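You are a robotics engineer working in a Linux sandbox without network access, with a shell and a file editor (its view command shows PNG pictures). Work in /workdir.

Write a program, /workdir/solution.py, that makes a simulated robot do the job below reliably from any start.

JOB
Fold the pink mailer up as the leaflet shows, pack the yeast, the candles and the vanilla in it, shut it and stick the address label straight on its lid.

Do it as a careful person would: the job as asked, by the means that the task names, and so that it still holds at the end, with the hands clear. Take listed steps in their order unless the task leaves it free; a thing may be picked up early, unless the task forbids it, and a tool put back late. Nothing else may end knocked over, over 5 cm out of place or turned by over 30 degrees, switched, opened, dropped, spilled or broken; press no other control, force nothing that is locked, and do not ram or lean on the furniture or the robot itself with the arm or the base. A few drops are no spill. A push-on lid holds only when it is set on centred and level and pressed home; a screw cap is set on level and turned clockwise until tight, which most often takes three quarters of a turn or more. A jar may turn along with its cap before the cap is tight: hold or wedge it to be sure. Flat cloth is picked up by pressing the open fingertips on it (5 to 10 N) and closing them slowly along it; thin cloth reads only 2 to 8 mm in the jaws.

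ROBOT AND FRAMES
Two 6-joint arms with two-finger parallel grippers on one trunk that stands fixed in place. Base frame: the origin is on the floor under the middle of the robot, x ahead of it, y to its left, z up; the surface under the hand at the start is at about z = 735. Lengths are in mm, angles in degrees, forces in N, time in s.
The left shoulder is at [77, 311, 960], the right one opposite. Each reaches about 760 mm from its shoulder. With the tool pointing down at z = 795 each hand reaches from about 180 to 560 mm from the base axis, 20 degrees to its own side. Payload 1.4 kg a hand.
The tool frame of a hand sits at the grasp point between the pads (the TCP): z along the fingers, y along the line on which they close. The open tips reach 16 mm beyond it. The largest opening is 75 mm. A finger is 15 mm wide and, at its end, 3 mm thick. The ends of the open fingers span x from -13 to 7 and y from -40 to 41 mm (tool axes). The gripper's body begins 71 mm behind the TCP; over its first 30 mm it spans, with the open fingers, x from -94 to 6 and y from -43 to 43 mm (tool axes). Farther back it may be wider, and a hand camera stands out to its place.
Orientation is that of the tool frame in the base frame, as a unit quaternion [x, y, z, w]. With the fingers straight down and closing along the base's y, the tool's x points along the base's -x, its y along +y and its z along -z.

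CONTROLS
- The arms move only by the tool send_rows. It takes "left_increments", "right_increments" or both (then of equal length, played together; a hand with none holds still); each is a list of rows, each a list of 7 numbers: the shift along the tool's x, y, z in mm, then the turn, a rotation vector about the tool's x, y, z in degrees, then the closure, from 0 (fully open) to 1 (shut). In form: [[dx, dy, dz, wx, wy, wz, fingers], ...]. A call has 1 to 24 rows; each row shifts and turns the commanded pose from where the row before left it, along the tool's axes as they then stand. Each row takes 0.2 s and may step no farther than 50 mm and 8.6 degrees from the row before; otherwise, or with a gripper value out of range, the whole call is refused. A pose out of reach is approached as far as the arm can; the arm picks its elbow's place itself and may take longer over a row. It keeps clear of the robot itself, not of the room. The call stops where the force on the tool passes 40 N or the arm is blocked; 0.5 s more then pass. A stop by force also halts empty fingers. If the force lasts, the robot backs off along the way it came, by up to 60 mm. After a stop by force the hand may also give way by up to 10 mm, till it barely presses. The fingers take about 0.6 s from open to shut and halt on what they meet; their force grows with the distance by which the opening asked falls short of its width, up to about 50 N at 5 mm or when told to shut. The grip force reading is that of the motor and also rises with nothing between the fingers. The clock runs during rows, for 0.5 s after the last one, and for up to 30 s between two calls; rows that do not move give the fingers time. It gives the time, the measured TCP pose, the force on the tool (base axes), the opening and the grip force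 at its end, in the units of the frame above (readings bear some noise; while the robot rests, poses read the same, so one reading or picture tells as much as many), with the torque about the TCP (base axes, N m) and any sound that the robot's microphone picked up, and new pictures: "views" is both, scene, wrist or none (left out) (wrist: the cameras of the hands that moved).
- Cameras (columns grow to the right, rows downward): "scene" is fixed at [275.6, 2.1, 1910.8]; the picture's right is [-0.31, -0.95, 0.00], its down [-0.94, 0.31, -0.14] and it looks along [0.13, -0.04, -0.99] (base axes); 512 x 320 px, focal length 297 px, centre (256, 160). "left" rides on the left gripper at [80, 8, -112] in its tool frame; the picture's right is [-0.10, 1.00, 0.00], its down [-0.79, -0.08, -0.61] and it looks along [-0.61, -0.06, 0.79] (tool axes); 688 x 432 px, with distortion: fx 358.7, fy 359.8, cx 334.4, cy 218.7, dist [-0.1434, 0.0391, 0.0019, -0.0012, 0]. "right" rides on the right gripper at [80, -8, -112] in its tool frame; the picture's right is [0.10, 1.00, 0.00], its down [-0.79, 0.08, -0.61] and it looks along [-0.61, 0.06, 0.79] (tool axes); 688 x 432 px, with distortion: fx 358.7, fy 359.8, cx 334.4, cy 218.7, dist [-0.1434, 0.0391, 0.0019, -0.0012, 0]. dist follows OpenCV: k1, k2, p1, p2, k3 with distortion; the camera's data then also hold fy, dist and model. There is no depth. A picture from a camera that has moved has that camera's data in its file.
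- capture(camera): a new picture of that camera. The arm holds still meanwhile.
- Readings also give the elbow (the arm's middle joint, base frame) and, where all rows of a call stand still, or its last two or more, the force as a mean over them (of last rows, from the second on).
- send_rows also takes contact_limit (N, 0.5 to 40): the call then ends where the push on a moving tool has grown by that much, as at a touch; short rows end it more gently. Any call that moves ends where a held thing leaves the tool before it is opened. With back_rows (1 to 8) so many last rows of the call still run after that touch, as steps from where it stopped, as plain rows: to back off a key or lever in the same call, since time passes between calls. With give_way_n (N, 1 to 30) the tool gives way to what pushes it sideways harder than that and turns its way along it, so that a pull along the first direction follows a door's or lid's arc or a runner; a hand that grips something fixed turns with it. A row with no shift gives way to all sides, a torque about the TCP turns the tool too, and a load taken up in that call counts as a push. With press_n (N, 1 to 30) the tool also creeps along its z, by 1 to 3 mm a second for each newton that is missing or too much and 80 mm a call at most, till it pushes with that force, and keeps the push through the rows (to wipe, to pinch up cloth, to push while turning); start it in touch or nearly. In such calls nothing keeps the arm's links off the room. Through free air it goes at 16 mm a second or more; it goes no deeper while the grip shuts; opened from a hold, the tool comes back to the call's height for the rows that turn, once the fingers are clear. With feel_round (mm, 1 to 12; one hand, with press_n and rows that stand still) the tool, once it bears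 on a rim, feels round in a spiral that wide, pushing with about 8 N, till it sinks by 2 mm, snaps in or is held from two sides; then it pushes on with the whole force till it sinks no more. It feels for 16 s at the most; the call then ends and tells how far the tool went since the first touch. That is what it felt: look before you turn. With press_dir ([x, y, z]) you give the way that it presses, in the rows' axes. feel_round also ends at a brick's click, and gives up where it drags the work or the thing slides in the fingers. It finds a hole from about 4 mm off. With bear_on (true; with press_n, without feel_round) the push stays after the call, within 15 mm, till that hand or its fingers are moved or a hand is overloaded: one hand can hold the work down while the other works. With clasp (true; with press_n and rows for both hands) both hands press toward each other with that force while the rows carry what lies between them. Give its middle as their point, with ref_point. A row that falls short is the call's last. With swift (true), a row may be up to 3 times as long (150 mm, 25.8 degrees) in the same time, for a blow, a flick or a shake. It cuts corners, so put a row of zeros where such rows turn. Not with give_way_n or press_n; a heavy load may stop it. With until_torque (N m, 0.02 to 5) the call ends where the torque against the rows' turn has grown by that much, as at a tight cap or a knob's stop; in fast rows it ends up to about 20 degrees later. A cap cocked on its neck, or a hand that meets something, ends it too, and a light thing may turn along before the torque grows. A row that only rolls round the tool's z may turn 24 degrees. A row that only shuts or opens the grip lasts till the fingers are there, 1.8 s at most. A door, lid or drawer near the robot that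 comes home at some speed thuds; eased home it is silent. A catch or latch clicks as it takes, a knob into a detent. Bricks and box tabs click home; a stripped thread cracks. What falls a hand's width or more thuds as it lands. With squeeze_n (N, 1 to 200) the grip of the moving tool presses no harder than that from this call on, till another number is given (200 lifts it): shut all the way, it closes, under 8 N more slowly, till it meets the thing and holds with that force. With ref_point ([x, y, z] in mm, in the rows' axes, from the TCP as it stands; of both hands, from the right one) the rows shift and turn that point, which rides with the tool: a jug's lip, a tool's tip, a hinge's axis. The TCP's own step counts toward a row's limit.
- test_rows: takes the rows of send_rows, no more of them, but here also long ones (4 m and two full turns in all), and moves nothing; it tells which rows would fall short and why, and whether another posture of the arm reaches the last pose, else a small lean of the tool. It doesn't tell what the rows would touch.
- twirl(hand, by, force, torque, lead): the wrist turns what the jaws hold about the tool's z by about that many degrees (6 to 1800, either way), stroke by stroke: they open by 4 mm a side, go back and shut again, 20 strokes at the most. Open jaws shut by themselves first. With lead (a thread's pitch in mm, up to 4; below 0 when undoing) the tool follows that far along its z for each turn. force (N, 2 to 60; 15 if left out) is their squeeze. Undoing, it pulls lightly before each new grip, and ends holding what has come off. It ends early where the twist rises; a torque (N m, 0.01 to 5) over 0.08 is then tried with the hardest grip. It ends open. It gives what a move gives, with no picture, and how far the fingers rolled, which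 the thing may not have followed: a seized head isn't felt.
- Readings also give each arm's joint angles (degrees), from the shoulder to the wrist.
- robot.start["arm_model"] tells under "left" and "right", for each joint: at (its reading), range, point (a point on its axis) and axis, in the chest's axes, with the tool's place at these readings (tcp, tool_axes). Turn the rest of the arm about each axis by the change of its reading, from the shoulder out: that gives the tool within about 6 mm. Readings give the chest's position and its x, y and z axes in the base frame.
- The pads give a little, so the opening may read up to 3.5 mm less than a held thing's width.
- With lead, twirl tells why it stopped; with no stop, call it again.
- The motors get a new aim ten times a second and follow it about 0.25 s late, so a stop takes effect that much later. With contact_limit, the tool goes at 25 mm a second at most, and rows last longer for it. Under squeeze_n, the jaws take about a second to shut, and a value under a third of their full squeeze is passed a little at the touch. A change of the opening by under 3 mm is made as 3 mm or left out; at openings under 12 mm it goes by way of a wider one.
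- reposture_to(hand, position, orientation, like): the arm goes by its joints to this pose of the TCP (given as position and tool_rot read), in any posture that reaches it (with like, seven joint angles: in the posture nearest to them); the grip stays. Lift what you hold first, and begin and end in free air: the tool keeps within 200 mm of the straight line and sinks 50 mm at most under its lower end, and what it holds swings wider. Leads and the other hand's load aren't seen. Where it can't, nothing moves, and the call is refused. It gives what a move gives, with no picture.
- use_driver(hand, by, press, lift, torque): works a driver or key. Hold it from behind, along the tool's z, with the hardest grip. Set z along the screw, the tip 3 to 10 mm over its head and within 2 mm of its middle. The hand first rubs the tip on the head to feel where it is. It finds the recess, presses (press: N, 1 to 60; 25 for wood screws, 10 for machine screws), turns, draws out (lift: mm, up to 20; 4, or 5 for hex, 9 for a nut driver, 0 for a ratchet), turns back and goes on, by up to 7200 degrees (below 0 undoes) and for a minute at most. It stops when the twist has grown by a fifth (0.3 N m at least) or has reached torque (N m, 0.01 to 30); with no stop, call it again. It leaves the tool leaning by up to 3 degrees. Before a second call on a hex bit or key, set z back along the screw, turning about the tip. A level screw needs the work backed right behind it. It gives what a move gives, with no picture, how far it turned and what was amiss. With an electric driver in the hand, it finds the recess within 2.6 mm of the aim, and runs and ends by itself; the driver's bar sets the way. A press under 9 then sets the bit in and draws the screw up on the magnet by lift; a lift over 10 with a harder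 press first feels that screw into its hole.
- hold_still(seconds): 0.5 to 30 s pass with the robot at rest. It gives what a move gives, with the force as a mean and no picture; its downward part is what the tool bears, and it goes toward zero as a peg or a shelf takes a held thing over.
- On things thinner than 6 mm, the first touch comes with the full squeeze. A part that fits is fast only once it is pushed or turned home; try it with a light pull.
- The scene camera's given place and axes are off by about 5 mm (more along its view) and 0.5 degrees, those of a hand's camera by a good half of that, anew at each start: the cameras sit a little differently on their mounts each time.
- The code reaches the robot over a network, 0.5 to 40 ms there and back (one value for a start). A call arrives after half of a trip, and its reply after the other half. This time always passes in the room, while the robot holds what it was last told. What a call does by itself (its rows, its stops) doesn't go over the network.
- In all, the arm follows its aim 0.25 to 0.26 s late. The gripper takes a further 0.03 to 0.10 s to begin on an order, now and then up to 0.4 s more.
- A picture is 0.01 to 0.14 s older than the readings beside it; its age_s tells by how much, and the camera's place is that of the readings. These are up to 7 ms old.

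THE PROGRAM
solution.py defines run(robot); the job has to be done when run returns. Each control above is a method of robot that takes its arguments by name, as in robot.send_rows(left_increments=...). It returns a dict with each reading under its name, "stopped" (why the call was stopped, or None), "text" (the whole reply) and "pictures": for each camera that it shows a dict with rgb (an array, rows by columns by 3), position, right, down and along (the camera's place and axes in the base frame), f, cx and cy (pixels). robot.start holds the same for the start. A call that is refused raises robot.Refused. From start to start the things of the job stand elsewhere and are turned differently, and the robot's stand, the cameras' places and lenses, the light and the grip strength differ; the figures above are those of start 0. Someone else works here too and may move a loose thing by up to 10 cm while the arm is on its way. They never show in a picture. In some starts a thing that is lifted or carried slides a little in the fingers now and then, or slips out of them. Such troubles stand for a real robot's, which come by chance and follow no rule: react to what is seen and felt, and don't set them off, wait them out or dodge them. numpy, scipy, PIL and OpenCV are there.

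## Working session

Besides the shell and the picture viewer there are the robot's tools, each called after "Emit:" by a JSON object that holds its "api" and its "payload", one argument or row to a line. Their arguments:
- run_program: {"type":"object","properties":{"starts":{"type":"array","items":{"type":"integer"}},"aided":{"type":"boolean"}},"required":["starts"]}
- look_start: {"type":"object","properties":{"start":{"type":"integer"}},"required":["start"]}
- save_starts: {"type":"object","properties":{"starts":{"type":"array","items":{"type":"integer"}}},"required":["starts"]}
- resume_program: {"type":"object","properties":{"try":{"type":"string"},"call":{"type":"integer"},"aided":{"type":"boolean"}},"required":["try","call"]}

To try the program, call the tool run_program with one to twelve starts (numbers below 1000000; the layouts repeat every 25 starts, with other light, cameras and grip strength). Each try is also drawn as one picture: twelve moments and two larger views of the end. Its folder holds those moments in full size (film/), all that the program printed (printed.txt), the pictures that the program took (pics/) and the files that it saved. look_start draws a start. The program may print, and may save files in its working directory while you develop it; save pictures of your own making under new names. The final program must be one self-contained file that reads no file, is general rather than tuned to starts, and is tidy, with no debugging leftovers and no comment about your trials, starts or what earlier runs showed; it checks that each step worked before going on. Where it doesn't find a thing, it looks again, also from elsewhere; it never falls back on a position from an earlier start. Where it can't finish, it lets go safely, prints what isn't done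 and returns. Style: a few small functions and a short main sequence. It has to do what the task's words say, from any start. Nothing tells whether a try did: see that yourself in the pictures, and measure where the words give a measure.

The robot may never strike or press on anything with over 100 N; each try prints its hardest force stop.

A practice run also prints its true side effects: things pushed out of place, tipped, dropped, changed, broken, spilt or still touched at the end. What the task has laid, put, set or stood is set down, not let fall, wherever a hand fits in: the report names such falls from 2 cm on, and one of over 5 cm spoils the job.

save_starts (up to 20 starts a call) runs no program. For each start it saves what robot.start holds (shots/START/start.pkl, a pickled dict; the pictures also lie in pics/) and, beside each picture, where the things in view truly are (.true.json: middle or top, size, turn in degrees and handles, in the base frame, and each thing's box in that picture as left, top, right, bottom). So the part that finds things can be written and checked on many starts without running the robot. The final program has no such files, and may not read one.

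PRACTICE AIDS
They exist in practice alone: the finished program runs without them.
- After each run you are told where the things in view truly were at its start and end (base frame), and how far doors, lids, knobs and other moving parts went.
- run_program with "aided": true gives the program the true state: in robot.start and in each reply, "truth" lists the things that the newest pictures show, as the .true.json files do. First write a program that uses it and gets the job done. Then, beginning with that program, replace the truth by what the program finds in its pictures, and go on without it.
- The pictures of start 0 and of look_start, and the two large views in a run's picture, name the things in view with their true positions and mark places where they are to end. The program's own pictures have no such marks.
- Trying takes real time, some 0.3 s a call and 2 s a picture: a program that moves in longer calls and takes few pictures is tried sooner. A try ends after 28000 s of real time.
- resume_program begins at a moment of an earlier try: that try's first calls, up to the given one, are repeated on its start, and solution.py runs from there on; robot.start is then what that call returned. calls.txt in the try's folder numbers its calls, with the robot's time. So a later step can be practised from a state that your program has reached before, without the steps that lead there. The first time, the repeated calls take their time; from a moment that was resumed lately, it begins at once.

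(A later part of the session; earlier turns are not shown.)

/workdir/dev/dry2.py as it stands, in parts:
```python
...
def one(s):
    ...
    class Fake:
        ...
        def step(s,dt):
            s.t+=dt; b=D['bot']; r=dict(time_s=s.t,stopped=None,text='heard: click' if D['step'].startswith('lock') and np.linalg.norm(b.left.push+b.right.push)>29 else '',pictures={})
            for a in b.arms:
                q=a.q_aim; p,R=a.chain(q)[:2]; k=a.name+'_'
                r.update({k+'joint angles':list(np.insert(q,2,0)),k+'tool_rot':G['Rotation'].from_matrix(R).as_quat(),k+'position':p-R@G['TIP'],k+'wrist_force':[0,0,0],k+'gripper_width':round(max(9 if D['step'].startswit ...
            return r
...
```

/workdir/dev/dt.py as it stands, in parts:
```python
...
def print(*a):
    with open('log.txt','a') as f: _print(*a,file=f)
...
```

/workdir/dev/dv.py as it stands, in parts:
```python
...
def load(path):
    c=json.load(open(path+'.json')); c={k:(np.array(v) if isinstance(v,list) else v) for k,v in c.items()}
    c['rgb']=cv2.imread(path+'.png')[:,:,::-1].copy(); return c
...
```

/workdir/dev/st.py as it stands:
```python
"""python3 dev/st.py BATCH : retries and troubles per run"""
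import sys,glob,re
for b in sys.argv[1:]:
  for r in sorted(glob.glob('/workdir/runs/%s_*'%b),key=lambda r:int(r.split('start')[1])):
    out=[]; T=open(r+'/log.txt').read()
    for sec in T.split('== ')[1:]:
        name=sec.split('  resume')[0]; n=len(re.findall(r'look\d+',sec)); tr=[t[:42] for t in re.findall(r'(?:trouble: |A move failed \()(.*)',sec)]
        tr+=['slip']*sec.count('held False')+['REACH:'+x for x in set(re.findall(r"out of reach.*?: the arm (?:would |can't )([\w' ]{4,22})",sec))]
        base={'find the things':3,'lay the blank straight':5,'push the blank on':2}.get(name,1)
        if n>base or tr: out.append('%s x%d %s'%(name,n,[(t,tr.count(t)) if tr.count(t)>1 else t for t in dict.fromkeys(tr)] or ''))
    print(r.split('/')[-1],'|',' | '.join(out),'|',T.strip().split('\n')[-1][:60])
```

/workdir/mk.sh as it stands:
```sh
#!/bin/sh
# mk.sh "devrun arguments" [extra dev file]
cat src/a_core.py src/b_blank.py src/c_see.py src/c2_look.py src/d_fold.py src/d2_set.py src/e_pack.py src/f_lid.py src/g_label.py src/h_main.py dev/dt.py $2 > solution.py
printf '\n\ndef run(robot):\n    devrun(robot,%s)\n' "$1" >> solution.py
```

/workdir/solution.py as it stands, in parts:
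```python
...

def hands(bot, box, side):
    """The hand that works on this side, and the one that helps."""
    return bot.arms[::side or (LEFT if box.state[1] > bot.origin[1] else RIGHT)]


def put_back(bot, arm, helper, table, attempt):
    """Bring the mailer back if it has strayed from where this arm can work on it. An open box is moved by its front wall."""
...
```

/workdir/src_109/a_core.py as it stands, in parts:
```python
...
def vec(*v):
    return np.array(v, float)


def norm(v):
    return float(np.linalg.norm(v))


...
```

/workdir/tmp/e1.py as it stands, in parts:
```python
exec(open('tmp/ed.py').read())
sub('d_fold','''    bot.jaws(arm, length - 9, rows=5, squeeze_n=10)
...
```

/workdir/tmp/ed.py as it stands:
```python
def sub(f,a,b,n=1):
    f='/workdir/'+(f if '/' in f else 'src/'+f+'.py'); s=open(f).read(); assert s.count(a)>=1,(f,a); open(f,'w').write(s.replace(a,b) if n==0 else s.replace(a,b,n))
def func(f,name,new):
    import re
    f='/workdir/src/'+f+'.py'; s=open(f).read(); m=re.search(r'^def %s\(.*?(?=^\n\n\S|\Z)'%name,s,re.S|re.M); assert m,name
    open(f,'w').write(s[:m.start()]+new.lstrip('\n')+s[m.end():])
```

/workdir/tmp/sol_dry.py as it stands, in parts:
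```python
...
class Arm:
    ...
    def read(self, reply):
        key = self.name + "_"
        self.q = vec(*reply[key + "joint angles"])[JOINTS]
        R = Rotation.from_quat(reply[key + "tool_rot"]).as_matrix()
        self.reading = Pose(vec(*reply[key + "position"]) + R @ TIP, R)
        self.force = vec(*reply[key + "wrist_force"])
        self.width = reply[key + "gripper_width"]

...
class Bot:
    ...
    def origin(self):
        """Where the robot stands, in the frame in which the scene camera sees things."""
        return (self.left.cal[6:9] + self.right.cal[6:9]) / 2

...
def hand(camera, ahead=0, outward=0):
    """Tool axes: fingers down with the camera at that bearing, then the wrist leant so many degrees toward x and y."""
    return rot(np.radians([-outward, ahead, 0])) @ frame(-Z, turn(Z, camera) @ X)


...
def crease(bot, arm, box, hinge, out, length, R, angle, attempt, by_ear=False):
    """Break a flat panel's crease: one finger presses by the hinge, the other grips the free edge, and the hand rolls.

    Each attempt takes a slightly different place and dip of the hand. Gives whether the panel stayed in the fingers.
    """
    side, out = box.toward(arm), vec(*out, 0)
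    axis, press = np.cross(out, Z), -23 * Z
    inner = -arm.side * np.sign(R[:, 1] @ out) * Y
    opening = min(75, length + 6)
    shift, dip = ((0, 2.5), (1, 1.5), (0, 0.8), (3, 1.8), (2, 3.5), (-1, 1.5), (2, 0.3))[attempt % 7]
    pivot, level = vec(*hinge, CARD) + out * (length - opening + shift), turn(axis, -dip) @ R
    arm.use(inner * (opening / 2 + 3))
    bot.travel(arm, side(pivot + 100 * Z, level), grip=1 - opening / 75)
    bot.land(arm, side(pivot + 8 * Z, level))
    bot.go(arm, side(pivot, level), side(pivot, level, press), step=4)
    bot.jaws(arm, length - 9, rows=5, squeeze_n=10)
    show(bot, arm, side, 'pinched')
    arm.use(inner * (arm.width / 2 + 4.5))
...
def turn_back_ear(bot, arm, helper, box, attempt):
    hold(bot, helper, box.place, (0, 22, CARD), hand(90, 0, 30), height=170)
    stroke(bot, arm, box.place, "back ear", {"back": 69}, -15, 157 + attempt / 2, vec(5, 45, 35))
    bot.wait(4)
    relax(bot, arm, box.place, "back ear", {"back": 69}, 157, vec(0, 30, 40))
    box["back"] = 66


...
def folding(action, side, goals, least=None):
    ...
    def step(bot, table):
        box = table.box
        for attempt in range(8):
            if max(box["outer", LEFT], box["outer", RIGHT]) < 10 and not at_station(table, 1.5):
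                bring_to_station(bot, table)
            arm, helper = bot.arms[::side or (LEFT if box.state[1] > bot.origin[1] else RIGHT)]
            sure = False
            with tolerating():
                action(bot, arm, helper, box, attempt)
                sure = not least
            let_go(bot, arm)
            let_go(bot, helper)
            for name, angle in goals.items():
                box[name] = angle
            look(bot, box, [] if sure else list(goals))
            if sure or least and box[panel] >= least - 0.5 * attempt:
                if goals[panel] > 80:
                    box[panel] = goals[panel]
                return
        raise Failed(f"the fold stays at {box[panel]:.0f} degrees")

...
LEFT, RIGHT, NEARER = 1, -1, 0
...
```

```bash
cd /workdir && python3 - <<'E'
exec(open('tmp/ed.py').read())
sub('h_main','''def hands(bot, box, side):
    """The hand that works on this side, and the one that helps."""
    return bot.arms[::side or (LEFT if box.state[1] > bot.origin[1] else RIGHT)]
''','''def hands(bot, box, side, attempt):
    """The hand that works on this side, and the one that helps. Where either will do, they change over after every two attempts."""
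    nearer = LEFT if box.state[1] > bot.origin[1] else RIGHT
    return bot.arms[::side or nearer * (-1) ** (attempt // 2)]
''')
sub('h_main','''        for attempt in range(8):
            put_back(bot, *hands(bot, box, side), table, attempt)
            arm, helper = hands(bot, box, side)
''','''        for attempt in range(12):
            put_back(bot, *hands(bot, box, side, attempt), table, attempt)
            arm, helper = hands(bot, box, side, attempt)
''')
sub('h_main','least - 0.5 * attempt:','least - 0.4 * attempt:')
sub('h_main','157 + attempt / 2','157 + attempt / 3')
sub('d_fold','''((0, 2.5), (1, 1.5), (0, 0.8), (3, 1.8), (2, 3.5), (-1, 1.5), (2, 0.3))[attempt % 7]''','''((0, 2.5), (1, 1.5), (2, 3.5), (0, 0.8), (3, 1.8), (-1, 1.5))[attempt // 4 * 2 + attempt % 2]''')
sub('d_fold','Each attempt takes a slightly different place and dip of the hand.','Later attempts take a slightly different place and dip of the hand.')
E
sed -i "s/k+'wrist_force':\[0,0,0\],/k+'wrist_force':[0,0,0],k+'torque':[0,0,0],/" dev/dry2.py
cat > dev/swap.py <<'E'

_hands=hands
def hands(b,box,side,attempt): return _hands(b,box,side,attempt+2)
E
nproc; sh mk.sh "" dev/swap.py; cp solution.py tmp/sol_dry.py; (for l in "0 1 2" "3 4 5" "16 21 11" "15 20 13"; do python3 dev/dry2.py $l > tmp/dry_$(echo $l | cut -d' ' -f1).txt 2>&1 & done; wait); cat tmp/dry_0.txt tmp/dry_3.txt tmp/dry_16.txt tmp/dry_15.txt | cut -c1-600
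```

```text
2
## 0 t=1203 calls 741 pics 125 edge 284 station [372. -36.   0.] hanging [0. 0. 0.] [92. 51.  0.] views 9 11 10 10
   raise the front wall/stroke l keepout 150
## 1 t=1175 calls 725 pics 125 edge 300 station [372.  -26.7   0. ] hanging [0. 0. 0.] [92. 51.  0.] views 10 11 10 10
   raise the front wall/stroke l keepout 150
## 2 t=1186 calls 734 pics 122 edge 196 station [356. -42.   0.] hanging [0. 0. 0.] [92. 51.  0.] views 7 10 10 10
   raise the front wall/stroke l keepout 150
## 3 t=1194 calls 736 pics 125 edge 196 station [356.   11.5   0. ] hanging [0. 0. 0.] [92. 51.  0.] views 10 10 10 10
   
## 4 t=1223 calls 761 pics 127 edge 292 station [372.  -10.7   0. ] hanging [0. 0. 0.] [92. 51.  0.] views 9 11 10 10
   raise the front wall/stroke l keepout 150
## 5 t=1177 calls 722 pics 124 edge 248 station [372.  -40.6   0. ] hanging [0. 0. 0.] [92. 51.  0.] views 10 10 10 10
   raise the front wall/stroke l keepout 150
## 16 t=1178 calls 728 pics 125 edge 248 station [372.   -1.3   0. ] hanging [0. 0. 0.] [92. 51.  0.] views 10 11 10 10
   raise the front wall/stroke l keepout 150; shut the lid/shut_lid l J3 4
## 21 t=1190 calls 738 pics 126 edge 308 station [380.   14.7   0. ] hanging [0. 0. 0.] [92. 51.  0.] views 10 11 10 10
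   
## 11 t=1175 calls 726 pics 124 edge 244 station [372.  25.   0.] hanging [0. 0. 0.] [92. 51.  0.] views 9 11 10 10
   
## 15 t=1195 calls 741 pics 124 edge 304 station [376. -42.   0.] hanging [0. 0. 0.] [92. 51.  0.] views 8 11 10 10
   raise the front wall/stroke l keepout 150
## 20 t=1186 calls 736 pics 122 edge 200 station [360. -42.   0.] hanging [0. 0. 0.] [92. 51.  0.] views 7 10 10 10
   raise the front wall/stroke l keepout 150
## 13 t=1195 calls 737 pics 122 edge 200 station [360. -42.   0.] hanging [0. 0. 0.] [92. 51.  0.] views 7 10 10 10
   raise the front wall/stroke l keepout 150
```

```bash
cd /workdir && python3 - <<'E'
import json
L=[]
for r in ['110_start221','110_start218','110_start219','110_start215','109_start208','110_start220']:
    j=json.load(open(f'runs/{r}/pics/000_scene.json')); L.append(j['position'])
print(L)
open('dev/swap.py','w').write('''
_hands=hands
def hands(b,box,side,attempt):
    plain=min(norm(vec(*p)-b.scene_camera) for p in %r)<1
    return _hands(b,box,side,attempt+2*(not plain))
'''%L)
E
sh mk.sh "truth=False" dev/swap.py
```

```text
[[338.5, 131.6, 1862.4], [225.0, 212.2, 1821.7], [126.7, -155.8, 1808.2], [70.7, 127.2, 2157.3], [35.7, 171.7, 2048.5], [140.9, -55.7, 1884.3]]
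```

Emit:
{"api": "run_program", "payload": {
  "starts": [221,218,219,215,216,200,202,211,213,203],
  "aided": true
}}

```text
start 221: the program ran to its end; ended at 1609 s after 1051 calls; force stops 0; side effects: none; picture: runs/112_start221/film.png
truly, at the start (base frame, mm): pink mailer middle [421.0, -56.0, 736.0], turned -98.0 degrees; yeast middle [366.0, 287.0, 745.0], turned -111.0 degrees; pink mailer inside top [425.0, -57.0, 738.0], turned -98.0 degrees; candles middle [562.0, 166.0, 744.0], turned -168.0 degrees; vanilla middle [502.0, 378.0, 744.0], turned 163.0 degrees; address label middle [392.0, -428.0, 810.0], turned -68.0 degrees; pink mailer right front ear middle [310.0, -165.0, 736.0], turned to -0.0 degrees (shut 90.0, open 0.0); pink mailer left front ear middle [344.0, 78.0, 736.0], turned to -0.0 degrees (shut 90.0, open 0.0); pink mailer front wall middle [326.0, -43.0, 736.0], turned to 0.0 degrees (shut 90.0, open 0.0); pink mailer right outer wall middle [403.0, -188.0, 736.0], turned to 0.0 degrees (shut 90.0, open 0.0); pink mailer left inner wall middle [449.0, 150.0, 736.0], turned to 0.0 degrees (shut 90.0, open 0.0); pink mailer left wall top middle [444.0, 113.0, 736.0], turned to 0.0 degrees (shut 90.0, open 0.0); pink mailer right wall top middle [398.0, -225.0, 736.0], turned to 0.0 degrees (shut 90.0, open 0.0); pink mailer left outer wall middle [439.0, 76.0, 736.0], turned to 0.0 degrees (shut 90.0, open 0.0); pink mailer right inner wall middle [393.0, -262.0, 736.0], turned to 0.0 degrees (shut 90.0, open 0.0); pink mailer right back ear middle [498.0, -190.0, 736.0], turned to 0.0 degrees (shut 90.0, open 0.0)
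truly, at the end (base frame, mm): pink mailer middle [455.0, 21.0, 736.0], turned -66.0 degrees; address label middle [464.0, -2.0, 805.0], turned -66.0 degrees; label feeder middle [429.0, -413.0, 772.0], turned -68.0 degrees
truly, parts that move: pink mailer right front ear turns from 90 (shut) to 0 (open) degrees: -0 at the start, -3.7 to 154.6 on the way, 89.5 at the end; pink mailer left front ear turns from 90 (shut) to 0 (open) degrees: -0 at the start, -3.7 to 154.6 on the way, 89.5 at the end; pink mailer front wall turns from 90 (shut) to 0 (open) degrees: 0 at the start, 0 to 136.4 on the way, 89.3 at the end; pink mailer right outer wall turns from 90 (shut) to 0 (open) degrees: 0 at the start, -1.1 to 90.5 on the way, 89.6 at the end; pink mailer left inner wall turns from 90 (shut) to 0 (open) degrees: 0 at the start, 0 to 131.8 on the way, 89.9 at the end; pink mailer left wall top turns from 90 (shut) to 0 (open) degrees: 0 at the start, -0.1 to 91.9 on the way, 89.5 at the end; pink mailer right wall top turns from 90 (shut) to 0 (open) degrees: 0 at the start, 0 to 93 on the way, 91.7 at the end; pink mailer left outer wall turns from 90 (shut) to 0 (open) degrees: 0 at the start, 0 to 90.4 on the way, 89.6 at the end

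start 218: the program ran to its end; ended at 558 s after 414 calls; force stops 0; side effects: none; picture: runs/112_start218/film.png
truly, at the start (base frame, mm): pink mailer middle [317.0, -53.0, 736.0], turned -97.0 degrees; yeast middle [418.0, 411.0, 745.0], turned -24.0 degrees; pink mailer inside top [321.0, -54.0, 738.0], turned -97.0 degrees; candles middle [462.0, 224.0, 744.0], turned 106.0 degrees; vanilla middle [319.0, 394.0, 744.0], turned -59.0 degrees; address label middle [466.0, -380.0, 810.0], turned -80.0 degrees; pink mailer front wall middle [222.0, -42.0, 736.0], turned to 0.0 degrees (shut 90.0, open 0.0); pink mailer right front ear middle [209.0, -164.0, 736.0], turned to -0.0 degrees (shut 90.0, open 0.0); pink mailer right outer wall middle [301.0, -185.0, 736.0], turned to 0.0 degrees (shut 90.0, open 0.0); pink mailer back wall middle [412.0, -64.0, 736.0], turned to -0.0 degrees (shut 90.0, open 0.0); pink mailer left inner wall middle [341.0, 154.0, 736.0], turned to 0.0 degrees (shut 90.0, open 0.0); pink mailer left front ear middle [237.0, 80.0, 736.0], turned to -0.0 degrees (shut 90.0, open 0.0); pink mailer left outer wall middle [332.0, 79.0, 736.0], turned to 0.0 degrees (shut 90.0, open 0.0); pink mailer right wall top middle [297.0, -223.0, 736.0], turned to 0.0 degrees (shut 90.0, open 0.0); pink mailer right back ear middle [397.0, -186.0, 736.0], turned to 0.0 degrees (shut 90.0, open 0.0); pink mailer left wall top middle [337.0, 117.0, 736.0], turned to 0.0 degrees (shut 90.0, open 0.0)
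truly, at the end (base frame, mm): pink mailer middle [350.0, 14.0, 737.0], turned -94.0 degrees; yeast middle [418.0, 411.0, 745.0], turned -24.0 degrees; pink mailer inside top [354.0, 13.0, 738.0], turned -94.0 degrees; candles middle [599.0, 340.0, 744.0], turned 90.0 degrees; vanilla middle [498.0, 342.0, 744.0], turned -90.0 degrees; address label middle [466.0, -380.0, 810.0], turned -80.0 degrees; pink mailer left inner wall middle [362.0, 219.0, 749.0], turned to 21.9 degrees (shut 90.0, open 0.0); pink mailer right inner wall middle [337.0, -194.0, 737.0], turned to 0.1 degrees (shut 90.0, open 0.0); pink mailer left wall top middle [360.0, 184.0, 737.0], turned to -0.1 degrees (shut 90.0, open 0.0); pink mailer right wall top middle [339.0, -157.0, 737.0], turned to 0.2 degrees (shut 90.0, open 0.0); pink mailer left front ear middle [263.0, 142.0, 737.0], turned to 0.0 degrees (shut 90.0, open 0.0); pink mailer right front ear middle [248.0, -103.0, 737.0], turned to 0.0 degrees (shut 90.0, open 0.0); pink mailer left outer wall middle [358.0, 146.0, 737.0], turned to 0.0 degrees (shut 90.0, open 0.0); pink mailer right outer wall middle [341.0, -119.0, 737.0], turned to -0.0 degrees (shut 90.0, open 0.0); pink mailer left back ear middle [452.0, 130.0, 737.0], turned to 0.0 degrees (shut 90.0, open 0.0); pink mailer right back ear middle [437.0, -115.0, 737.0], turned to 0.1 degrees (shut 90.0, open 0.0)
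truly, parts that move: pink mailer front wall turns from 90 (shut) to 0 (open) degrees: 0 at the start, 0 to 0 on the way, 0 at the end; pink mailer right front ear turns from 90 (shut) to 0 (open) degrees: -0 at the start, -0 to -0 on the way, 0 at the end; pink mailer right outer wall turns from 90 (shut) to 0 (open) degrees: 0 at the start, 0 to 0 on the way, -0 at the end; pink mailer back wall turns from 90 (shut) to 0 (open) degrees: -0 at the start, -0 to -0 on the way, 0 at the end; pink mailer left inner wall turns from 90 (shut) to 0 (open) degrees: 0 at the start, 0 to 44.5 on the way, 21.9 at the end; pink mailer left front ear turns from 90 (shut) to 0 (open) degrees: -0 at the start, -0 to -0 on the way, 0 at the end; pink mailer left outer wall turns from 90 (shut) to 0 (open) degrees: 0 at the start, 0 to 0 on the way, 0 at the end; pink mailer right wall top turns from 90 (shut) to 0 (open) degrees: 0 at the start, 0 to 0.2 on the way, 0.2 at the end
FAILED crease the right wall the fold stays at -1 degrees

start 219: the program ran to its end; ended at 1499 s after 981 calls; force stops 0; side effects: none; picture: runs/112_start219/film.png
truly, at the start (base frame, mm): pink mailer middle [394.0, -218.0, 736.0], turned -94.0 degrees; yeast middle [445.0, 95.0, 745.0], turned 78.0 degrees; pink mailer inside top [398.0, -218.0, 738.0], turned -94.0 degrees; candles middle [570.0, 93.0, 744.0], turned 107.0 degrees; vanilla middle [394.0, 261.0, 744.0], turned -10.0 degrees; address label middle [608.0, -491.0, 810.0], turned -68.0 degrees; pink mailer front wall middle [298.0, -212.0, 736.0], turned to 0.0 degrees (shut 90.0, open 0.0); pink mailer left inner wall middle [407.0, -10.0, 736.0], turned to 0.0 degrees (shut 90.0, open 0.0);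 pink mailer right front ear middle [292.0, -334.0, 736.0], turned to -0.0 degrees (shut 90.0, open 0.0); pink mailer left wall top middle [405.0, -48.0, 736.0], turned to 0.0 degrees (shut 90.0, open 0.0); pink mailer left front ear middle [307.0, -90.0, 736.0], turned to -0.0 degrees (shut 90.0, open 0.0); pink mailer right outer wall middle [385.0, -351.0, 736.0], turned to 0.0 degrees (shut 90.0, open 0.0); pink mailer left outer wall middle [402.0, -85.0, 736.0], turned to 0.0 degrees (shut 90.0, open 0.0); pink mailer right wall top middle [383.0, -389.0, 736.0], turned to 0.0 degrees (shut 90.0, open 0.0); pink mailer back wall middle [490.0, -224.0, 736.0], turned to -0.0 degrees (shut 90.0, open 0.0); pink mailer right inner wall middle [381.0, -426.0, 736.0], turned to 0.0 degrees (shut 90.0, open 0.0)
truly, at the end (base frame, mm): pink mailer middle [457.0, -32.0, 736.0], turned -70.0 degrees; address label middle [472.0, -53.0, 805.0], turned -70.0 degrees
truly, parts that move: pink mailer front wall turns from 90 (shut) to 0 (open) degrees: 0 at the start, 0 to 146.3 on the way, 89.3 at the end; pink mailer left inner wall turns from 90 (shut) to 0 (open) degrees: 0 at the start, 0 to 137.6 on the way, 89.2 at the end; pink mailer right front ear turns from 90 (shut) to 0 (open) degrees: -0 at the start, -27.4 to 154.8 on the way, 89.5 at the end; pink mailer left wall top turns from 90 (shut) to 0 (open) degrees: 0 at the start, -0.6 to 92.6 on the way, 90.2 at the end; pink mailer left front ear turns from 90 (shut) to 0 (open) degrees: -0 at the start, -27.4 to 154.6 on the way, 89.5 at the end; pink mailer right outer wall turns from 90 (shut) to 0 (open) degrees: 0 at the start, -1.4 to 90.5 on the way, 89.6 at the end; pink mailer left outer wall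 turns from 90 (shut) to 0 (open) degrees: 0 at the start, -0.1 to 90.4 on the way, 89.6 at the end; pink mailer right wall top turns from 90 (shut) to 0 (open) degrees: 0 at the start, 0 to 93 on the way, 91.8 at the end

start 215: the program ran to its end; ended at 1467 s after 955 calls; force stops 0; side effects: none; picture: runs/112_start215/film.png
truly, at the start (base frame, mm): pink mailer middle [435.0, -192.0, 736.0], turned -109.0 degrees; yeast middle [372.0, 35.0, 745.0], turned 122.0 degrees; pink mailer inside top [439.0, -193.0, 738.0], turned -109.0 degrees; candles middle [534.0, 110.0, 744.0], turned -85.0 degrees; vanilla middle [481.0, 240.0, 744.0], turned 100.0 degrees; address label middle [518.0, -521.0, 810.0], turned -88.0 degrees; pink mailer front wall middle [345.0, -160.0, 736.0], turned to 0.0 degrees (shut 90.0, open 0.0); pink mailer right front ear middle [305.0, -276.0, 736.0], turned to -0.0 degrees (shut 90.0, open 0.0); pink mailer right outer wall middle [391.0, -318.0, 736.0], turned to 0.0 degrees (shut 90.0, open 0.0); pink mailer right wall top middle [378.0, -353.0, 736.0], turned to 0.0 degrees (shut 90.0, open 0.0); pink mailer left front ear middle [387.0, -45.0, 736.0], turned to -0.0 degrees (shut 90.0, open 0.0); pink mailer right inner wall middle [366.0, -388.0, 736.0], turned to 0.0 degrees (shut 90.0, open 0.0); pink mailer back wall middle [526.0, -224.0, 736.0], turned to -0.0 degrees (shut 90.0, open 0.0); pink mailer right back ear middle [484.0, -339.0, 736.0], turned to 0.0 degrees (shut 90.0, open 0.0); pink mailer left outer wall middle [479.0, -67.0, 736.0], turned to 0.0 degrees (shut 90.0, open 0.0); pink mailer left wall top middle [492.0, -31.0, 736.0], turned to 0.0 degrees (shut 90.0, open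 0.0)
truly, at the end (base frame, mm): pink mailer middle [448.0, -27.0, 736.0], turned -67.0 degrees; address label middle [455.0, -49.0, 805.0], turned -68.0 degrees; label feeder middle [559.0, -519.0, 772.0], turned -88.0 degrees
truly, parts that move: pink mailer front wall turns from 90 (shut) to 0 (open) degrees: 0 at the start, 0 to 147 on the way, 89.3 at the end; pink mailer right front ear turns from 90 (shut) to 0 (open) degrees: -0 at the start, -27.9 to 155.8 on the way, 89.5 at the end; pink mailer right outer wall turns from 90 (shut) to 0 (open) degrees: 0 at the start, -1.5 to 90.5 on the way, 89.6 at the end; pink mailer right wall top turns from 90 (shut) to 0 (open) degrees: 0 at the start, -0.1 to 92.7 on the way, 91.6 at the end; pink mailer left front ear turns from 90 (shut) to 0 (open) degrees: -0 at the start, -27.9 to 154.8 on the way, 89.5 at the end; pink mailer right inner wall turns from 90 (shut) to 0 (open) degrees: 0 at the start, 0 to 136.6 on the way, 87.8 at the end; pink mailer back wall turns from 90 (shut) to 0 (open) degrees: -0 at the start, -0 to 111.8 on the way, 91.1 at the end; pink mailer right back ear turns from 90 (shut) to 0 (open) degrees: 0 at the start, -1.4 to 152 on the way, 89.6 at the end

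start 216: the program ran to its end; ended at 1543 s after 995 calls; force stops 0; side effects: none; picture: runs/112_start216/film.png
truly, at the start (base frame, mm): pink mailer middle [423.0, -97.0, 736.0], turned -66.0 degrees; yeast middle [325.0, 271.0, 745.0], turned 148.0 degrees; pink mailer inside top [426.0, -95.0, 738.0], turned -66.0 degrees; candles middle [470.0, 403.0, 744.0], turned -42.0 degrees; vanilla middle [480.0, 281.0, 744.0], turned -64.0 degrees; address label middle [447.0, -411.0, 810.0], turned -126.0 degrees; label feeder middle [480.0, -435.0, 772.0], turned -126.0 degrees; pink mailer left inner wall middle [337.0, 93.0, 736.0], turned to 0.0 degrees (shut 90.0, open 0.0); pink mailer left wall top middle [353.0, 59.0, 736.0], turned to 0.0 degrees (shut 90.0, open 0.0); pink mailer left outer wall middle [368.0, 25.0, 736.0], turned to 0.0 degrees (shut 90.0, open 0.0); pink mailer left front ear middle [286.0, -23.0, 736.0], turned to -0.0 degrees (shut 90.0, open 0.0); pink mailer left back ear middle [459.0, 54.0, 736.0], turned to 0.0 degrees (shut 90.0, open 0.0); pink mailer right front ear middle [386.0, -247.0, 736.0], turned to -0.0 degrees (shut 90.0, open 0.0); pink mailer right inner wall middle [508.0, -286.0, 736.0], turned to 0.0 degrees (shut 90.0, open 0.0); pink mailer right wall top middle [492.0, -252.0, 736.0], turned to 0.0 degrees (shut 90.0, open 0.0); pink mailer left lid wing middle [551.0, 85.0, 736.0], turned to 0.0 degrees (shut 90.0, open 0.0)
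truly, at the end (base frame, mm): pink mailer middle [466.0, 4.0, 736.0], turned -63.0 degrees; address label middle [477.0, -15.0, 805.0], turned -64.0 degrees; label feeder middle [479.0, -435.0, 772.0], turned -126.0 degrees
truly, parts that move: pink mailer left inner wall turns from 90 (shut) to 0 (open) degrees: 0 at the start, 0 to 137.6 on the way, 89.2 at the end; pink mailer left wall top turns from 90 (shut) to 0 (open) degrees: 0 at the start, -0.1 to 92.5 on the way, 90.2 at the end; pink mailer left outer wall turns from 90 (shut) to 0 (open) degrees: 0 at the start, -1.1 to 90.5 on the way, 89.6 at the end; pink mailer left front ear turns from 90 (shut) to 0 (open) degrees: -0 at the start, -26.7 to 154.3 on the way, 89.5 at the end; pink mailer left back ear turns from 90 (shut) to 0 (open) degrees: 0 at the start, -1.4 to 155.1 on the way, 89.6 at the end; pink mailer right front ear turns from 90 (shut) to 0 (open) degrees: -0 at the start, -26.7 to 154.3 on the way, 89.5 at the end; pink mailer right inner wall turns from 90 (shut) to 0 (open) degrees: 0 at the start, 0 to 137.7 on the way, 87.3 at the end; pink mailer right wall top turns from 90 (shut) to 0 (open) degrees: 0 at the start, 0 to 93.4 on the way, 92.1 at the end

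start 200: the program ran to its end; ended at 1823 s after 1045 calls; force stops 0; side effects: none; picture: runs/112_start200/film.png
truly, at the start (base frame, mm): pink mailer middle [450.0, -136.0, 736.0], turned -52.0 degrees; yeast middle [465.0, 204.0, 745.0], turned 171.0 degrees; pink mailer inside top [454.0, -133.0, 738.0], turned -52.0 degrees; candles middle [534.0, 195.0, 744.0], turned -178.0 degrees; vanilla middle [336.0, 235.0, 744.0], turned 178.0 degrees; address label middle [385.0, -446.0, 810.0], turned -125.0 degrees; pink mailer front wall middle [375.0, -195.0, 736.0], turned to 0.0 degrees (shut 90.0, open 0.0); pink mailer left front ear middle [300.0, -97.0, 736.0], turned to -0.0 degrees (shut 90.0, open 0.0); pink mailer left outer wall middle [369.0, -31.0, 736.0], turned to 0.0 degrees (shut 90.0, open 0.0); pink mailer right front ear middle [451.0, -291.0, 736.0], turned to -0.0 degrees (shut 90.0, open 0.0); pink mailer left wall top middle [345.0, -1.0, 736.0], turned to 0.0 degrees (shut 90.0, open 0.0); pink mailer right outer wall middle [532.0, -241.0, 736.0], turned to 0.0 degrees (shut 90.0, open 0.0); pink mailer back wall middle [526.0, -77.0, 736.0], turned to -0.0 degrees (shut 90.0, open 0.0); pink mailer left inner wall middle [322.0, 28.0, 736.0], turned to 0.0 degrees (shut 90.0, open 0.0); pink mailer left back ear middle [450.0, 19.0, 736.0], turned to 0.0 degrees (shut 90.0, open 0.0); pink mailer right wall top middle [555.0, -270.0, 736.0], turned to 0.0 degrees (shut 90.0, open 0.0)
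truly, at the end (base frame, mm): pink mailer middle [464.0, -33.0, 736.0], turned -68.0 degrees; address label middle [473.0, -53.0, 805.0], turned -69.0 degrees; label feeder middle [418.0, -470.0, 772.0], turned -125.0 degrees
truly, parts that move: pink mailer front wall turns from 90 (shut) to 0 (open) degrees: 0 at the start, 0 to 142.4 on the way, 89.3 at the end; pink mailer left front ear turns from 90 (shut) to 0 (open) degrees: -0 at the start, -16.4 to 154.4 on the way, 89.5 at the end; pink mailer left outer wall turns from 90 (shut) to 0 (open) degrees: 0 at the start, -1 to 90.4 on the way, 89.6 at the end; pink mailer right front ear turns from 90 (shut) to 0 (open) degrees: -0 at the start, -16.4 to 154.7 on the way, 89.5 at the end; pink mailer left wall top turns from 90 (shut) to 0 (open) degrees: 0 at the start, 0 to 92.1 on the way, 89.5 at the end; pink mailer right outer wall turns from 90 (shut) to 0 (open) degrees: 0 at the start, 0 to 90.5 on the way, 89.6 at the end; pink mailer back wall turns from 90 (shut) to 0 (open) degrees: -0 at the start, -0 to 111.1 on the way, 91 at the end; pink mailer left inner wall turns from 90 (shut) to 0 (open) degrees: 0 at the start, 0 to 138.3 on the way, 89.9 at the end

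start 202: the program ran to its end; ended at 1500 s after 972 calls; force stops 0; side effects: none; picture: runs/112_start202/film.png
truly, at the start (base frame, mm): pink mailer middle [309.0, -169.0, 736.0], turned -77.0 degrees; yeast middle [358.0, 117.0, 745.0], turned 114.0 degrees; pink mailer inside top [313.0, -168.0, 738.0], turned -77.0 degrees; candles middle [503.0, 75.0, 744.0], turned 116.0 degrees; vanilla middle [468.0, 225.0, 744.0], turned -129.0 degrees; address label middle [524.0, -518.0, 810.0], turned -114.0 degrees; pink mailer right outer wall middle [339.0, -298.0, 736.0], turned to 0.0 degrees (shut 90.0, open 0.0); pink mailer right back ear middle [429.0, -267.0, 736.0], turned to 0.0 degrees (shut 90.0, open 0.0); pink mailer right wall top middle [348.0, -335.0, 736.0], turned to 0.0 degrees (shut 90.0, open 0.0); pink mailer right inner wall middle [356.0, -372.0, 736.0], turned to 0.0 degrees (shut 90.0, open 0.0); pink mailer right front ear middle [245.0, -310.0, 736.0], turned to -0.0 degrees (shut 90.0, open 0.0); pink mailer back wall middle [403.0, -147.0, 736.0], turned to -0.0 degrees (shut 90.0, open 0.0); pink mailer front wall middle [216.0, -190.0, 736.0], turned to 0.0 degrees (shut 90.0, open 0.0); pink mailer right lid wing middle [521.0, -236.0, 736.0], turned to 0.0 degrees (shut 90.0, open 0.0); pink mailer lid middle [495.0, -126.0, 736.0], turned to -0.0 degrees (shut 90.0, open 0.0); pink mailer left outer wall middle [279.0, -39.0, 736.0], turned to 0.0 degrees (shut 90.0, open 0.0)
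truly, at the end (base frame, mm): pink mailer middle [462.0, -29.0, 736.0], turned -65.0 degrees; address label middle [466.0, -50.0, 805.0], turned -67.0 degrees; label feeder middle [561.0, -535.0, 772.0], turned -114.0 degrees
truly, parts that move: pink mailer right outer wall turns from 90 (shut) to 0 (open) degrees: 0 at the start, -0.1 to 90.5 on the way, 89.6 at the end; pink mailer right back ear turns from 90 (shut) to 0 (open) degrees: 0 at the start, -1.7 to 154.1 on the way, 89.6 at the end; pink mailer right wall top turns from 90 (shut) to 0 (open) degrees: 0 at the start, 0 to 92.8 on the way, 91.5 at the end; pink mailer right inner wall turns from 90 (shut) to 0 (open) degrees: 0 at the start, -0.2 to 137.5 on the way, 87.9 at the end; pink mailer right front ear turns from 90 (shut) to 0 (open) degrees: -0 at the start, -11.8 to 155.3 on the way, 89.5 at the end; pink mailer back wall turns from 90 (shut) to 0 (open) degrees: -0 at the start, -0 to 110.7 on the way, 91.1 at the end; pink mailer front wall turns from 90 (shut) to 0 (open) degrees: 0 at the start, 0 to 140.6 on the way, 89.3 at the end; pink mailer right lid wing turns from 90 (shut) to 0 (open) degrees: 0 at the start, 0 to 160 on the way, 89.2 at the end

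start 211: the program ran to its end; ended at 1498 s after 974 calls; force stops 0; side effects: none; picture: runs/112_start211/film.png
truly, at the start (base frame, mm): pink mailer middle [397.0, -89.0, 736.0], turned -116.0 degrees; yeast middle [420.0, 229.0, 745.0], turned 170.0 degrees; pink mailer inside top [401.0, -91.0, 738.0], turned -116.0 degrees; candles middle [587.0, 216.0, 744.0], turned 68.0 degrees; vanilla middle [386.0, 410.0, 744.0], turned -99.0 degrees; address label middle [536.0, -382.0, 810.0], turned -97.0 degrees; pink mailer left front ear middle [366.0, 63.0, 736.0], turned to -0.0 degrees (shut 90.0, open 0.0); pink mailer right inner wall middle [305.0, -276.0, 736.0], turned to 0.0 degrees (shut 90.0, open 0.0); label feeder middle [576.0, -387.0, 772.0], turned -97.0 degrees; pink mailer left wall top middle [472.0, 64.0, 736.0], turned to 0.0 degrees (shut 90.0, open 0.0); pink mailer front wall middle [311.0, -47.0, 736.0], turned to 0.0 degrees (shut 90.0, open 0.0); pink mailer left outer wall middle [456.0, 30.0, 736.0], turned to 0.0 degrees (shut 90.0, open 0.0); pink mailer left inner wall middle [489.0, 98.0, 736.0], turned to 0.0 degrees (shut 90.0, open 0.0); pink mailer right wall top middle [322.0, -242.0, 736.0], turned to 0.0 degrees (shut 90.0, open 0.0); pink mailer right back ear middle [428.0, -241.0, 736.0], turned to 0.0 degrees (shut 90.0, open 0.0); pink mailer right lid wing middle [519.0, -274.0, 736.0], turned to 0.0 degrees (shut 90.0, open 0.0)
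truly, at the end (base frame, mm): address label middle [479.0, 17.0, 805.0], turned -66.0 degrees
truly, parts that move: pink mailer left front ear turns from 90 (shut) to 0 (open) degrees: -0 at the start, -17.3 to 154.8 on the way, 89.5 at the end; pink mailer right inner wall turns from 90 (shut) to 0 (open) degrees: 0 at the start, 0 to 137.3 on the way, 87.6 at the end; pink mailer left wall top turns from 90 (shut) to 0 (open) degrees: 0 at the start, 0 to 92.3 on the way, 90 at the end; pink mailer front wall turns from 90 (shut) to 0 (open) degrees: 0 at the start, 0 to 142.7 on the way, 89.3 at the end; pink mailer left outer wall turns from 90 (shut) to 0 (open) degrees: 0 at the start, 0 to 90.4 on the way, 89.6 at the end; pink mailer left inner wall turns from 90 (shut) to 0 (open) degrees: 0 at the start, 0 to 135.6 on the way, 89.4 at the end; pink mailer right wall top turns from 90 (shut) to 0 (open) degrees: 0 at the start, 0 to 93.1 on the way, 91.8 at the end; pink mailer right back ear turns from 90 (shut) to 0 (open) degrees: 0 at the start, -1.4 to 154 on the way, 89.6 at the end

start 213: the program ran to its end; ended at 1555 s after 994 calls; force stops 0; side effects: none; picture: runs/112_start213/film.png
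truly, at the start (base frame, mm): pink mailer middle [372.0, -216.0, 736.0], turned -63.0 degrees; yeast middle [324.0, 123.0, 745.0], turned 178.0 degrees; pink mailer inside top [376.0, -214.0, 738.0], turned -63.0 degrees; candles middle [503.0, 85.0, 744.0], turned 140.0 degrees; vanilla middle [411.0, 217.0, 744.0], turned 141.0 degrees; address label middle [526.0, -568.0, 810.0], turned -94.0 degrees; pink mailer left inner wall middle [277.0, -30.0, 736.0], turned to 0.0 degrees (shut 90.0, open 0.0); pink mailer front wall middle [287.0, -259.0, 736.0], turned to 0.0 degrees (shut 90.0, open 0.0); pink mailer right outer wall middle [433.0, -334.0, 736.0], turned to 0.0 degrees (shut 90.0, open 0.0); pink mailer right front ear middle [344.0, -368.0, 736.0], turned to -0.0 degrees (shut 90.0, open 0.0); pink mailer left wall top middle [294.0, -63.0, 736.0], turned to 0.0 degrees (shut 90.0, open 0.0); pink mailer right wall top middle [450.0, -368.0, 736.0], turned to 0.0 degrees (shut 90.0, open 0.0); pink mailer back wall middle [458.0, -172.0, 736.0], turned to -0.0 degrees (shut 90.0, open 0.0); pink mailer left outer wall middle [312.0, -97.0, 736.0], turned to 0.0 degrees (shut 90.0, open 0.0); pink mailer right back ear middle [512.0, -282.0, 736.0], turned to 0.0 degrees (shut 90.0, open 0.0); pink mailer right inner wall middle [467.0, -401.0, 736.0], turned to 0.0 degrees (shut 90.0, open 0.0)
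truly, at the end (base frame, mm): pink mailer middle [477.0, -29.0, 736.0], turned -63.0 degrees; address label middle [489.0, -48.0, 805.0], turned -63.0 degrees; label feeder middle [566.0, -570.0, 772.0], turned -94.0 degrees
truly, parts that move: pink mailer left inner wall turns from 90 (shut) to 0 (open) degrees: 0 at the start, 0 to 138.4 on the way, 89.6 at the end; pink mailer front wall turns from 90 (shut) to 0 (open) degrees: 0 at the start, 0 to 142.8 on the way, 89.3 at the end; pink mailer right outer wall turns from 90 (shut) to 0 (open) degrees: 0 at the start, 0 to 90.5 on the way, 89.6 at the end; pink mailer right front ear turns from 90 (shut) to 0 (open) degrees: -0 at the start, -17.5 to 155.6 on the way, 89.6 at the end; pink mailer left wall top turns from 90 (shut) to 0 (open) degrees: 0 at the start, -0.1 to 92.6 on the way, 89.8 at the end; pink mailer right wall top turns from 90 (shut) to 0 (open) degrees: 0 at the start, 0 to 93.3 on the way, 92.1 at the end; pink mailer back wall turns from 90 (shut) to 0 (open) degrees: -0 at the start, -0 to 111.4 on the way, 91.1 at the end; pink mailer left outer wall turns from 90 (shut) to 0 (open) degrees: 0 at the start, -1.5 to 90.5 on the way, 89.6 at the end

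start 203: the program ran to its end; ended at 1516 s after 979 calls; force stops 1, the hardest at 40 N; side effects: none; picture: runs/112_start203/film.png
truly, at the start (base frame, mm): pink mailer middle [382.0, 5.0, 736.0], turned -113.0 degrees; yeast middle [298.0, 354.0, 745.0], turned 163.0 degrees; pink mailer inside top [386.0, 4.0, 738.0], turned -113.0 degrees; candles middle [481.0, 305.0, 744.0], turned -7.0 degrees; vanilla middle [388.0, 366.0, 744.0], turned 167.0 degrees; address label middle [472.0, -430.0, 810.0], turned -69.0 degrees; label feeder middle [509.0, -416.0, 772.0], turned -69.0 degrees; pink mailer left inner wall middle [465.0, 196.0, 736.0], turned to 0.0 degrees (shut 90.0, open 0.0); pink mailer left front ear middle [344.0, 155.0, 736.0], turned to -0.0 degrees (shut 90.0, open 0.0); pink mailer left wall top middle [450.0, 162.0, 736.0], turned to 0.0 degrees (shut 90.0, open 0.0); pink mailer left outer wall middle [435.0, 127.0, 736.0], turned to 0.0 degrees (shut 90.0, open 0.0); pink mailer front wall middle [294.0, 43.0, 736.0], turned to 0.0 degrees (shut 90.0, open 0.0); pink mailer left back ear middle [518.0, 80.0, 736.0], turned to 0.0 degrees (shut 90.0, open 0.0); pink mailer right inner wall middle [299.0, -186.0, 737.0], turned to 0.0 degrees (shut 90.0, open 0.0); pink mailer right wall top middle [314.0, -152.0, 737.0], turned to 0.0 degrees (shut 90.0, open 0.0); pink mailer right back ear middle [420.0, -145.0, 736.0], turned to 0.0 degrees (shut 90.0, open 0.0)
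truly, at the end (base frame, mm): pink mailer middle [476.0, 24.0, 736.0], turned -68.0 degrees; address label middle [486.0, 1.0, 805.0], turned -69.0 degrees; label feeder middle [509.0, -416.0, 772.0], turned -69.0 degrees
truly, parts that move: pink mailer left inner wall turns from 90 (shut) to 0 (open) degrees: 0 at the start, 0 to 136.6 on the way, 89.3 at the end; pink mailer left front ear turns from 90 (shut) to 0 (open) degrees: -0 at the start, -23.7 to 155.2 on the way, 89.5 at the end; pink mailer left wall top turns from 90 (shut) to 0 (open) degrees: 0 at the start, -0.2 to 92.4 on the way, 90.1 at the end; pink mailer left outer wall turns from 90 (shut) to 0 (open) degrees: 0 at the start, 0 to 90.5 on the way, 89.6 at the end; pink mailer front wall turns from 90 (shut) to 0 (open) degrees: 0 at the start, 0 to 145.1 on the way, 89.3 at the end; pink mailer left back ear turns from 90 (shut) to 0 (open) degrees: 0 at the start, -1.7 to 153.1 on the way, 89.6 at the end; pink mailer right inner wall turns from 90 (shut) to 0 (open) degrees: 0 at the start, 0 to 137.3 on the way, 87.9 at the end; pink mailer right wall top turns from 90 (shut) to 0 (open) degrees: 0 at the start, 0 to 92.7 on the way, 91.5 at the end
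```

```bash
cd /workdir; sed -n '/== lay the blank/,$p' runs/112_start218/log.txt | cut -c1-230 | head -70; python3 dev/st.py 112 | cut -c1-400
```

```text
== lay the blank straight  resume call 113  t=138
#115 look4 [324.3 -60.8  -6.5] off [ 0.1  0.  -0. ]  
  #122 slide r tip 319,-182,5 err -7,-6,2 F -5,-5,16 w 0.0 M329,-50 y-7 t0
  #123 slide r tip 333,-163,5 err -7,-4,0 F -5,-8,15 w 0.0 M339,-32 y-6 t0
  #124 slide r tip 345,-146,4 err -8,-6,-1 F -6,-9,20 w 0.0 M347,-16 y-4 t0
  #125 slide r tip 359,-129,4 err -8,-7,-0 F -6,-8,19 w 0.0 M355,-2 y-3 t0
  #126 slide r tip 363,-125,4 err -4,-3,-0 F -7,-10,23 w 0.0 M357,1 y-3 t0
  #127 slide r tip 366,-123,4 err -2,-1,0 F -6,-11,20 w 0.0 M359,3 y-3 t0
  #128 slide r tip 367,-122,4 err -0,0,0 F -7,-10,21 w 0.0 M359,4 y-3 t0
  #129 slide r tip 367,-122,4 err 0,-0,0 F -7,-9,22 w 0.0 M359,4 y-3 t0
  #130 slide r tip 367,-122,4 err 0,-0,-0 F -8,-9,23 w 0.0 M359,4 y-3 t0
#138 look5 [360.4   4.8  -2.4] off [1.6 0.3 0.2]  
#172 look6 [360.3   4.8  -2.4] off [1.6 0.3 0.2]  
cal left 10 0.85 [ -0.8  -1.    1.1  -1.2   0.2  -1.7   5.1 -12.1   4.1  -1.7  -1.8   2.9  -0.1   0.1  -0.1]
#206 look7 [360.4   4.7  -2.4] off [ 0.  -0.1  0. ]  
cal right 10 0.81 [-0.7 -0.6  1.2  4.6 -0.6  2.8 31.2 -9.6 -0.5 -2.4  0.   2.4  0.2  0.1  0. ]
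== crease the left wall  resume call 207  t=260
  #211 down l tip 4,170,2 err -5,2,-1 F -2,-1,28 w 74.8 M360,5 y-2 t0 | T [-0.71, 0.03, -0.02] rot [ 0.6  0.8 -0.1] tips [ 4.3 -0.1] [4.2 2.3]
  #212 pinched l tip 4,168,3 err -5,0,-0 F -1,-2,27 w 70.4 M360,7 y-2 t0 | T [-0.79, 0.04, 0.04] rot [ 0.5  0.8 -0.2] tips [4.5 0.1] [4.2 2.5]
  #213 begun l tip 9,166,6 err -0,-2,3 F -2,-0,26 w 70.2 M360,7 y-2 t0 Li=3 | T [-1.0, 0.01, -0.04] rot [-0.7  0.2 -0.4] tips [9.2 8.1] [8.7 6.5]
  #215 rolled l tip 7,170,5 err -2,2,2 F -0,0,25 w 62.3 M360,5 y-2 t0 Li=44
  held True
#225 look8 [359.7   5.   -2.2] off [-0.7  0.3  0.2] Li=22 
== crease the right wall  resume call 226  t=300
  #230 TEXT right hand out of reach, row 13 (row 13: the arm would meet the robot's body; short by 6.0 mm and 1.0 degrees)
A move failed (the right hand fell short); going on.
#241 look9 [358.9   4.5  -2.4] off [-1.5 -0.2  0. ] Li=22 
  #246 TEXT right hand out of reach, row 12 (row 12: the arm would meet the robot's body; short by 9.0 mm and 2.0 degrees)
A move failed (the right hand fell short); going on.
#257 look10 [358.5   4.4  -2.5] off [-0.9 -0.3 -0.1] Li=22 
  #260 TEXT right hand out of reach, row 13 (row 13: the arm would meet the robot's body; short by 9.0 mm and 2.0 degrees)
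A move failed (the right hand fell short); going on.
#271 look11 [358.6   4.4  -2.6] off [-0.8 -0.3 -0.3] Li=22 
  #276 TEXT right hand out of reach, row 12 (row 12: the arm would meet the robot's body; short by 9.0 mm and 2.0 degrees)
A move failed (the right hand fell short); going on.
#287 look12 [358.5   4.4  -2.7] off [-0.9 -0.3 -0.3] Li=22 
  #292 TEXT right hand out of reach, row 12 (row 12: the arm would meet the robot's body; short by 3.0 mm and 1.0 degrees)
A move failed (the right hand fell short); going on.
#303 look13 [358.7   5.   -2.7] off [-0.6 -0.7 -0.3] Li=22 
  #308 TEXT right hand out of reach, row 12 (row 12: the arm would meet the robot's body; short by 8.0 mm and 2.0 degrees)
A move failed (the right hand fell short); going on.
#319 look14 [358.1   5.4  -2.7] off [-1.2 -0.3 -0.4] Li=22 
  #324 TEXT right hand out of reach, row 11 (row 11: the arm would meet the robot's body; short by 4.0 mm and 1.0 degrees)
A move failed (the right hand fell short); going on.
#335 look15 [358.1   6.1  -2.8] off [-1.2 -0.7 -0.4] Li=22 
  #340 TEXT right hand out of reach, row 12 (row 12: the arm would meet the robot's body; short by 4.0 mm and 1.0 degrees)
A move failed (the right hand fell short); going on.
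#351 look16 [358.2   6.4  -2.9] off [-1.2 -0.3 -0.5] Li=22 
  #355 TEXT right hand out of reach, row 12 (row 12: the arm would meet the robot's body; short by 7.0 mm and 2.0 degrees)
A move failed (the right hand fell short); going on.
#366 look17 [357.7   6.3  -2.9] off [-1.7 -0.4 -0.5] Li=22 
  #371 TEXT right hand out of reach, row 12 (row 12: the arm would meet the robot's body; short by 6.0 mm and 1.0 degrees)
A move failed (the right hand fell short); going on.
#382 look18 [357.1   5.9  -3. ] off [-1.2  0.2 -0.6] Li=22 
  #387 TEXT right hand out of reach, row 12 (row 12: the arm would meet the robot's body; short by 8.0 mm and 2.0 degrees)
A move failed (the right hand fell short); going on.
#398 look19 [357.1   5.8  -3.2] off [-1.2  0.1 -0.8] Li=22 
  #403 TEXT right hand out of reach, row 10 (row 10: the arm would meet the robot's body; short by 3.0 mm and 1.0 degrees)
A move failed (the right hand fell short); going on.
#414 look20 [356.8   5.9  -3.3] off [-1.5 -0.8  0. ] Li=22 
FAILED crease the right wall #414 the fold stays at -1 degrees ['step'] M358,7 y-3 t0 Li=22
112_start200 | turn the box x2  | END t=1823 M447,-20 y23 t0
112_start202 | lift the lid x2 ['the back wall slipped out of the fingers);', 'slip'] | turn the box x2  | END t=1500 M472,-26 y25 t0
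112_start203 | lay the blank straight x6  | pack the cartons x2 ['stopped in row 5 (left hand): the force on'] | turn the box x2  | END t=1516 M479,33 y22 t0
112_start211 | pack the cartons x2  | turn the box x2  | END t=1498 M464,46 y24 t0
112_start213 | raise the back wall x3  | lock the right wall x2  | turn the box x2  | END t=1555 M486,-26 y27 t0
112_start215 | turn the box x2  | END t=1467 M437,-29 y24 t0
112_start216 | lift the lid x2 ['the back wall slipped out of the fingers);', 'slip'] | pack the cartons x2  | turn the box x2  | END t=1543 M479,-3 y27 t0
112_start218 | crease the right wall x12 [('the right hand fell short); going on.', 12), "REACH:meet the robot's body"] | FAILED crease the right wall #414 the fold stays at -1 degre
112_start219 | pack the cartons x3  | turn the box x2  | END t=1499 M468,-35 y20 t0
112_start221 | lift the lid x3 [('the back wall slipped out of the fingers);', 2), ('slip', 2)] | crease the front wall x2 ['slip'] | raise the back wall x3  | turn the box x2  | END t=1609 M456,21 y24 t0
```

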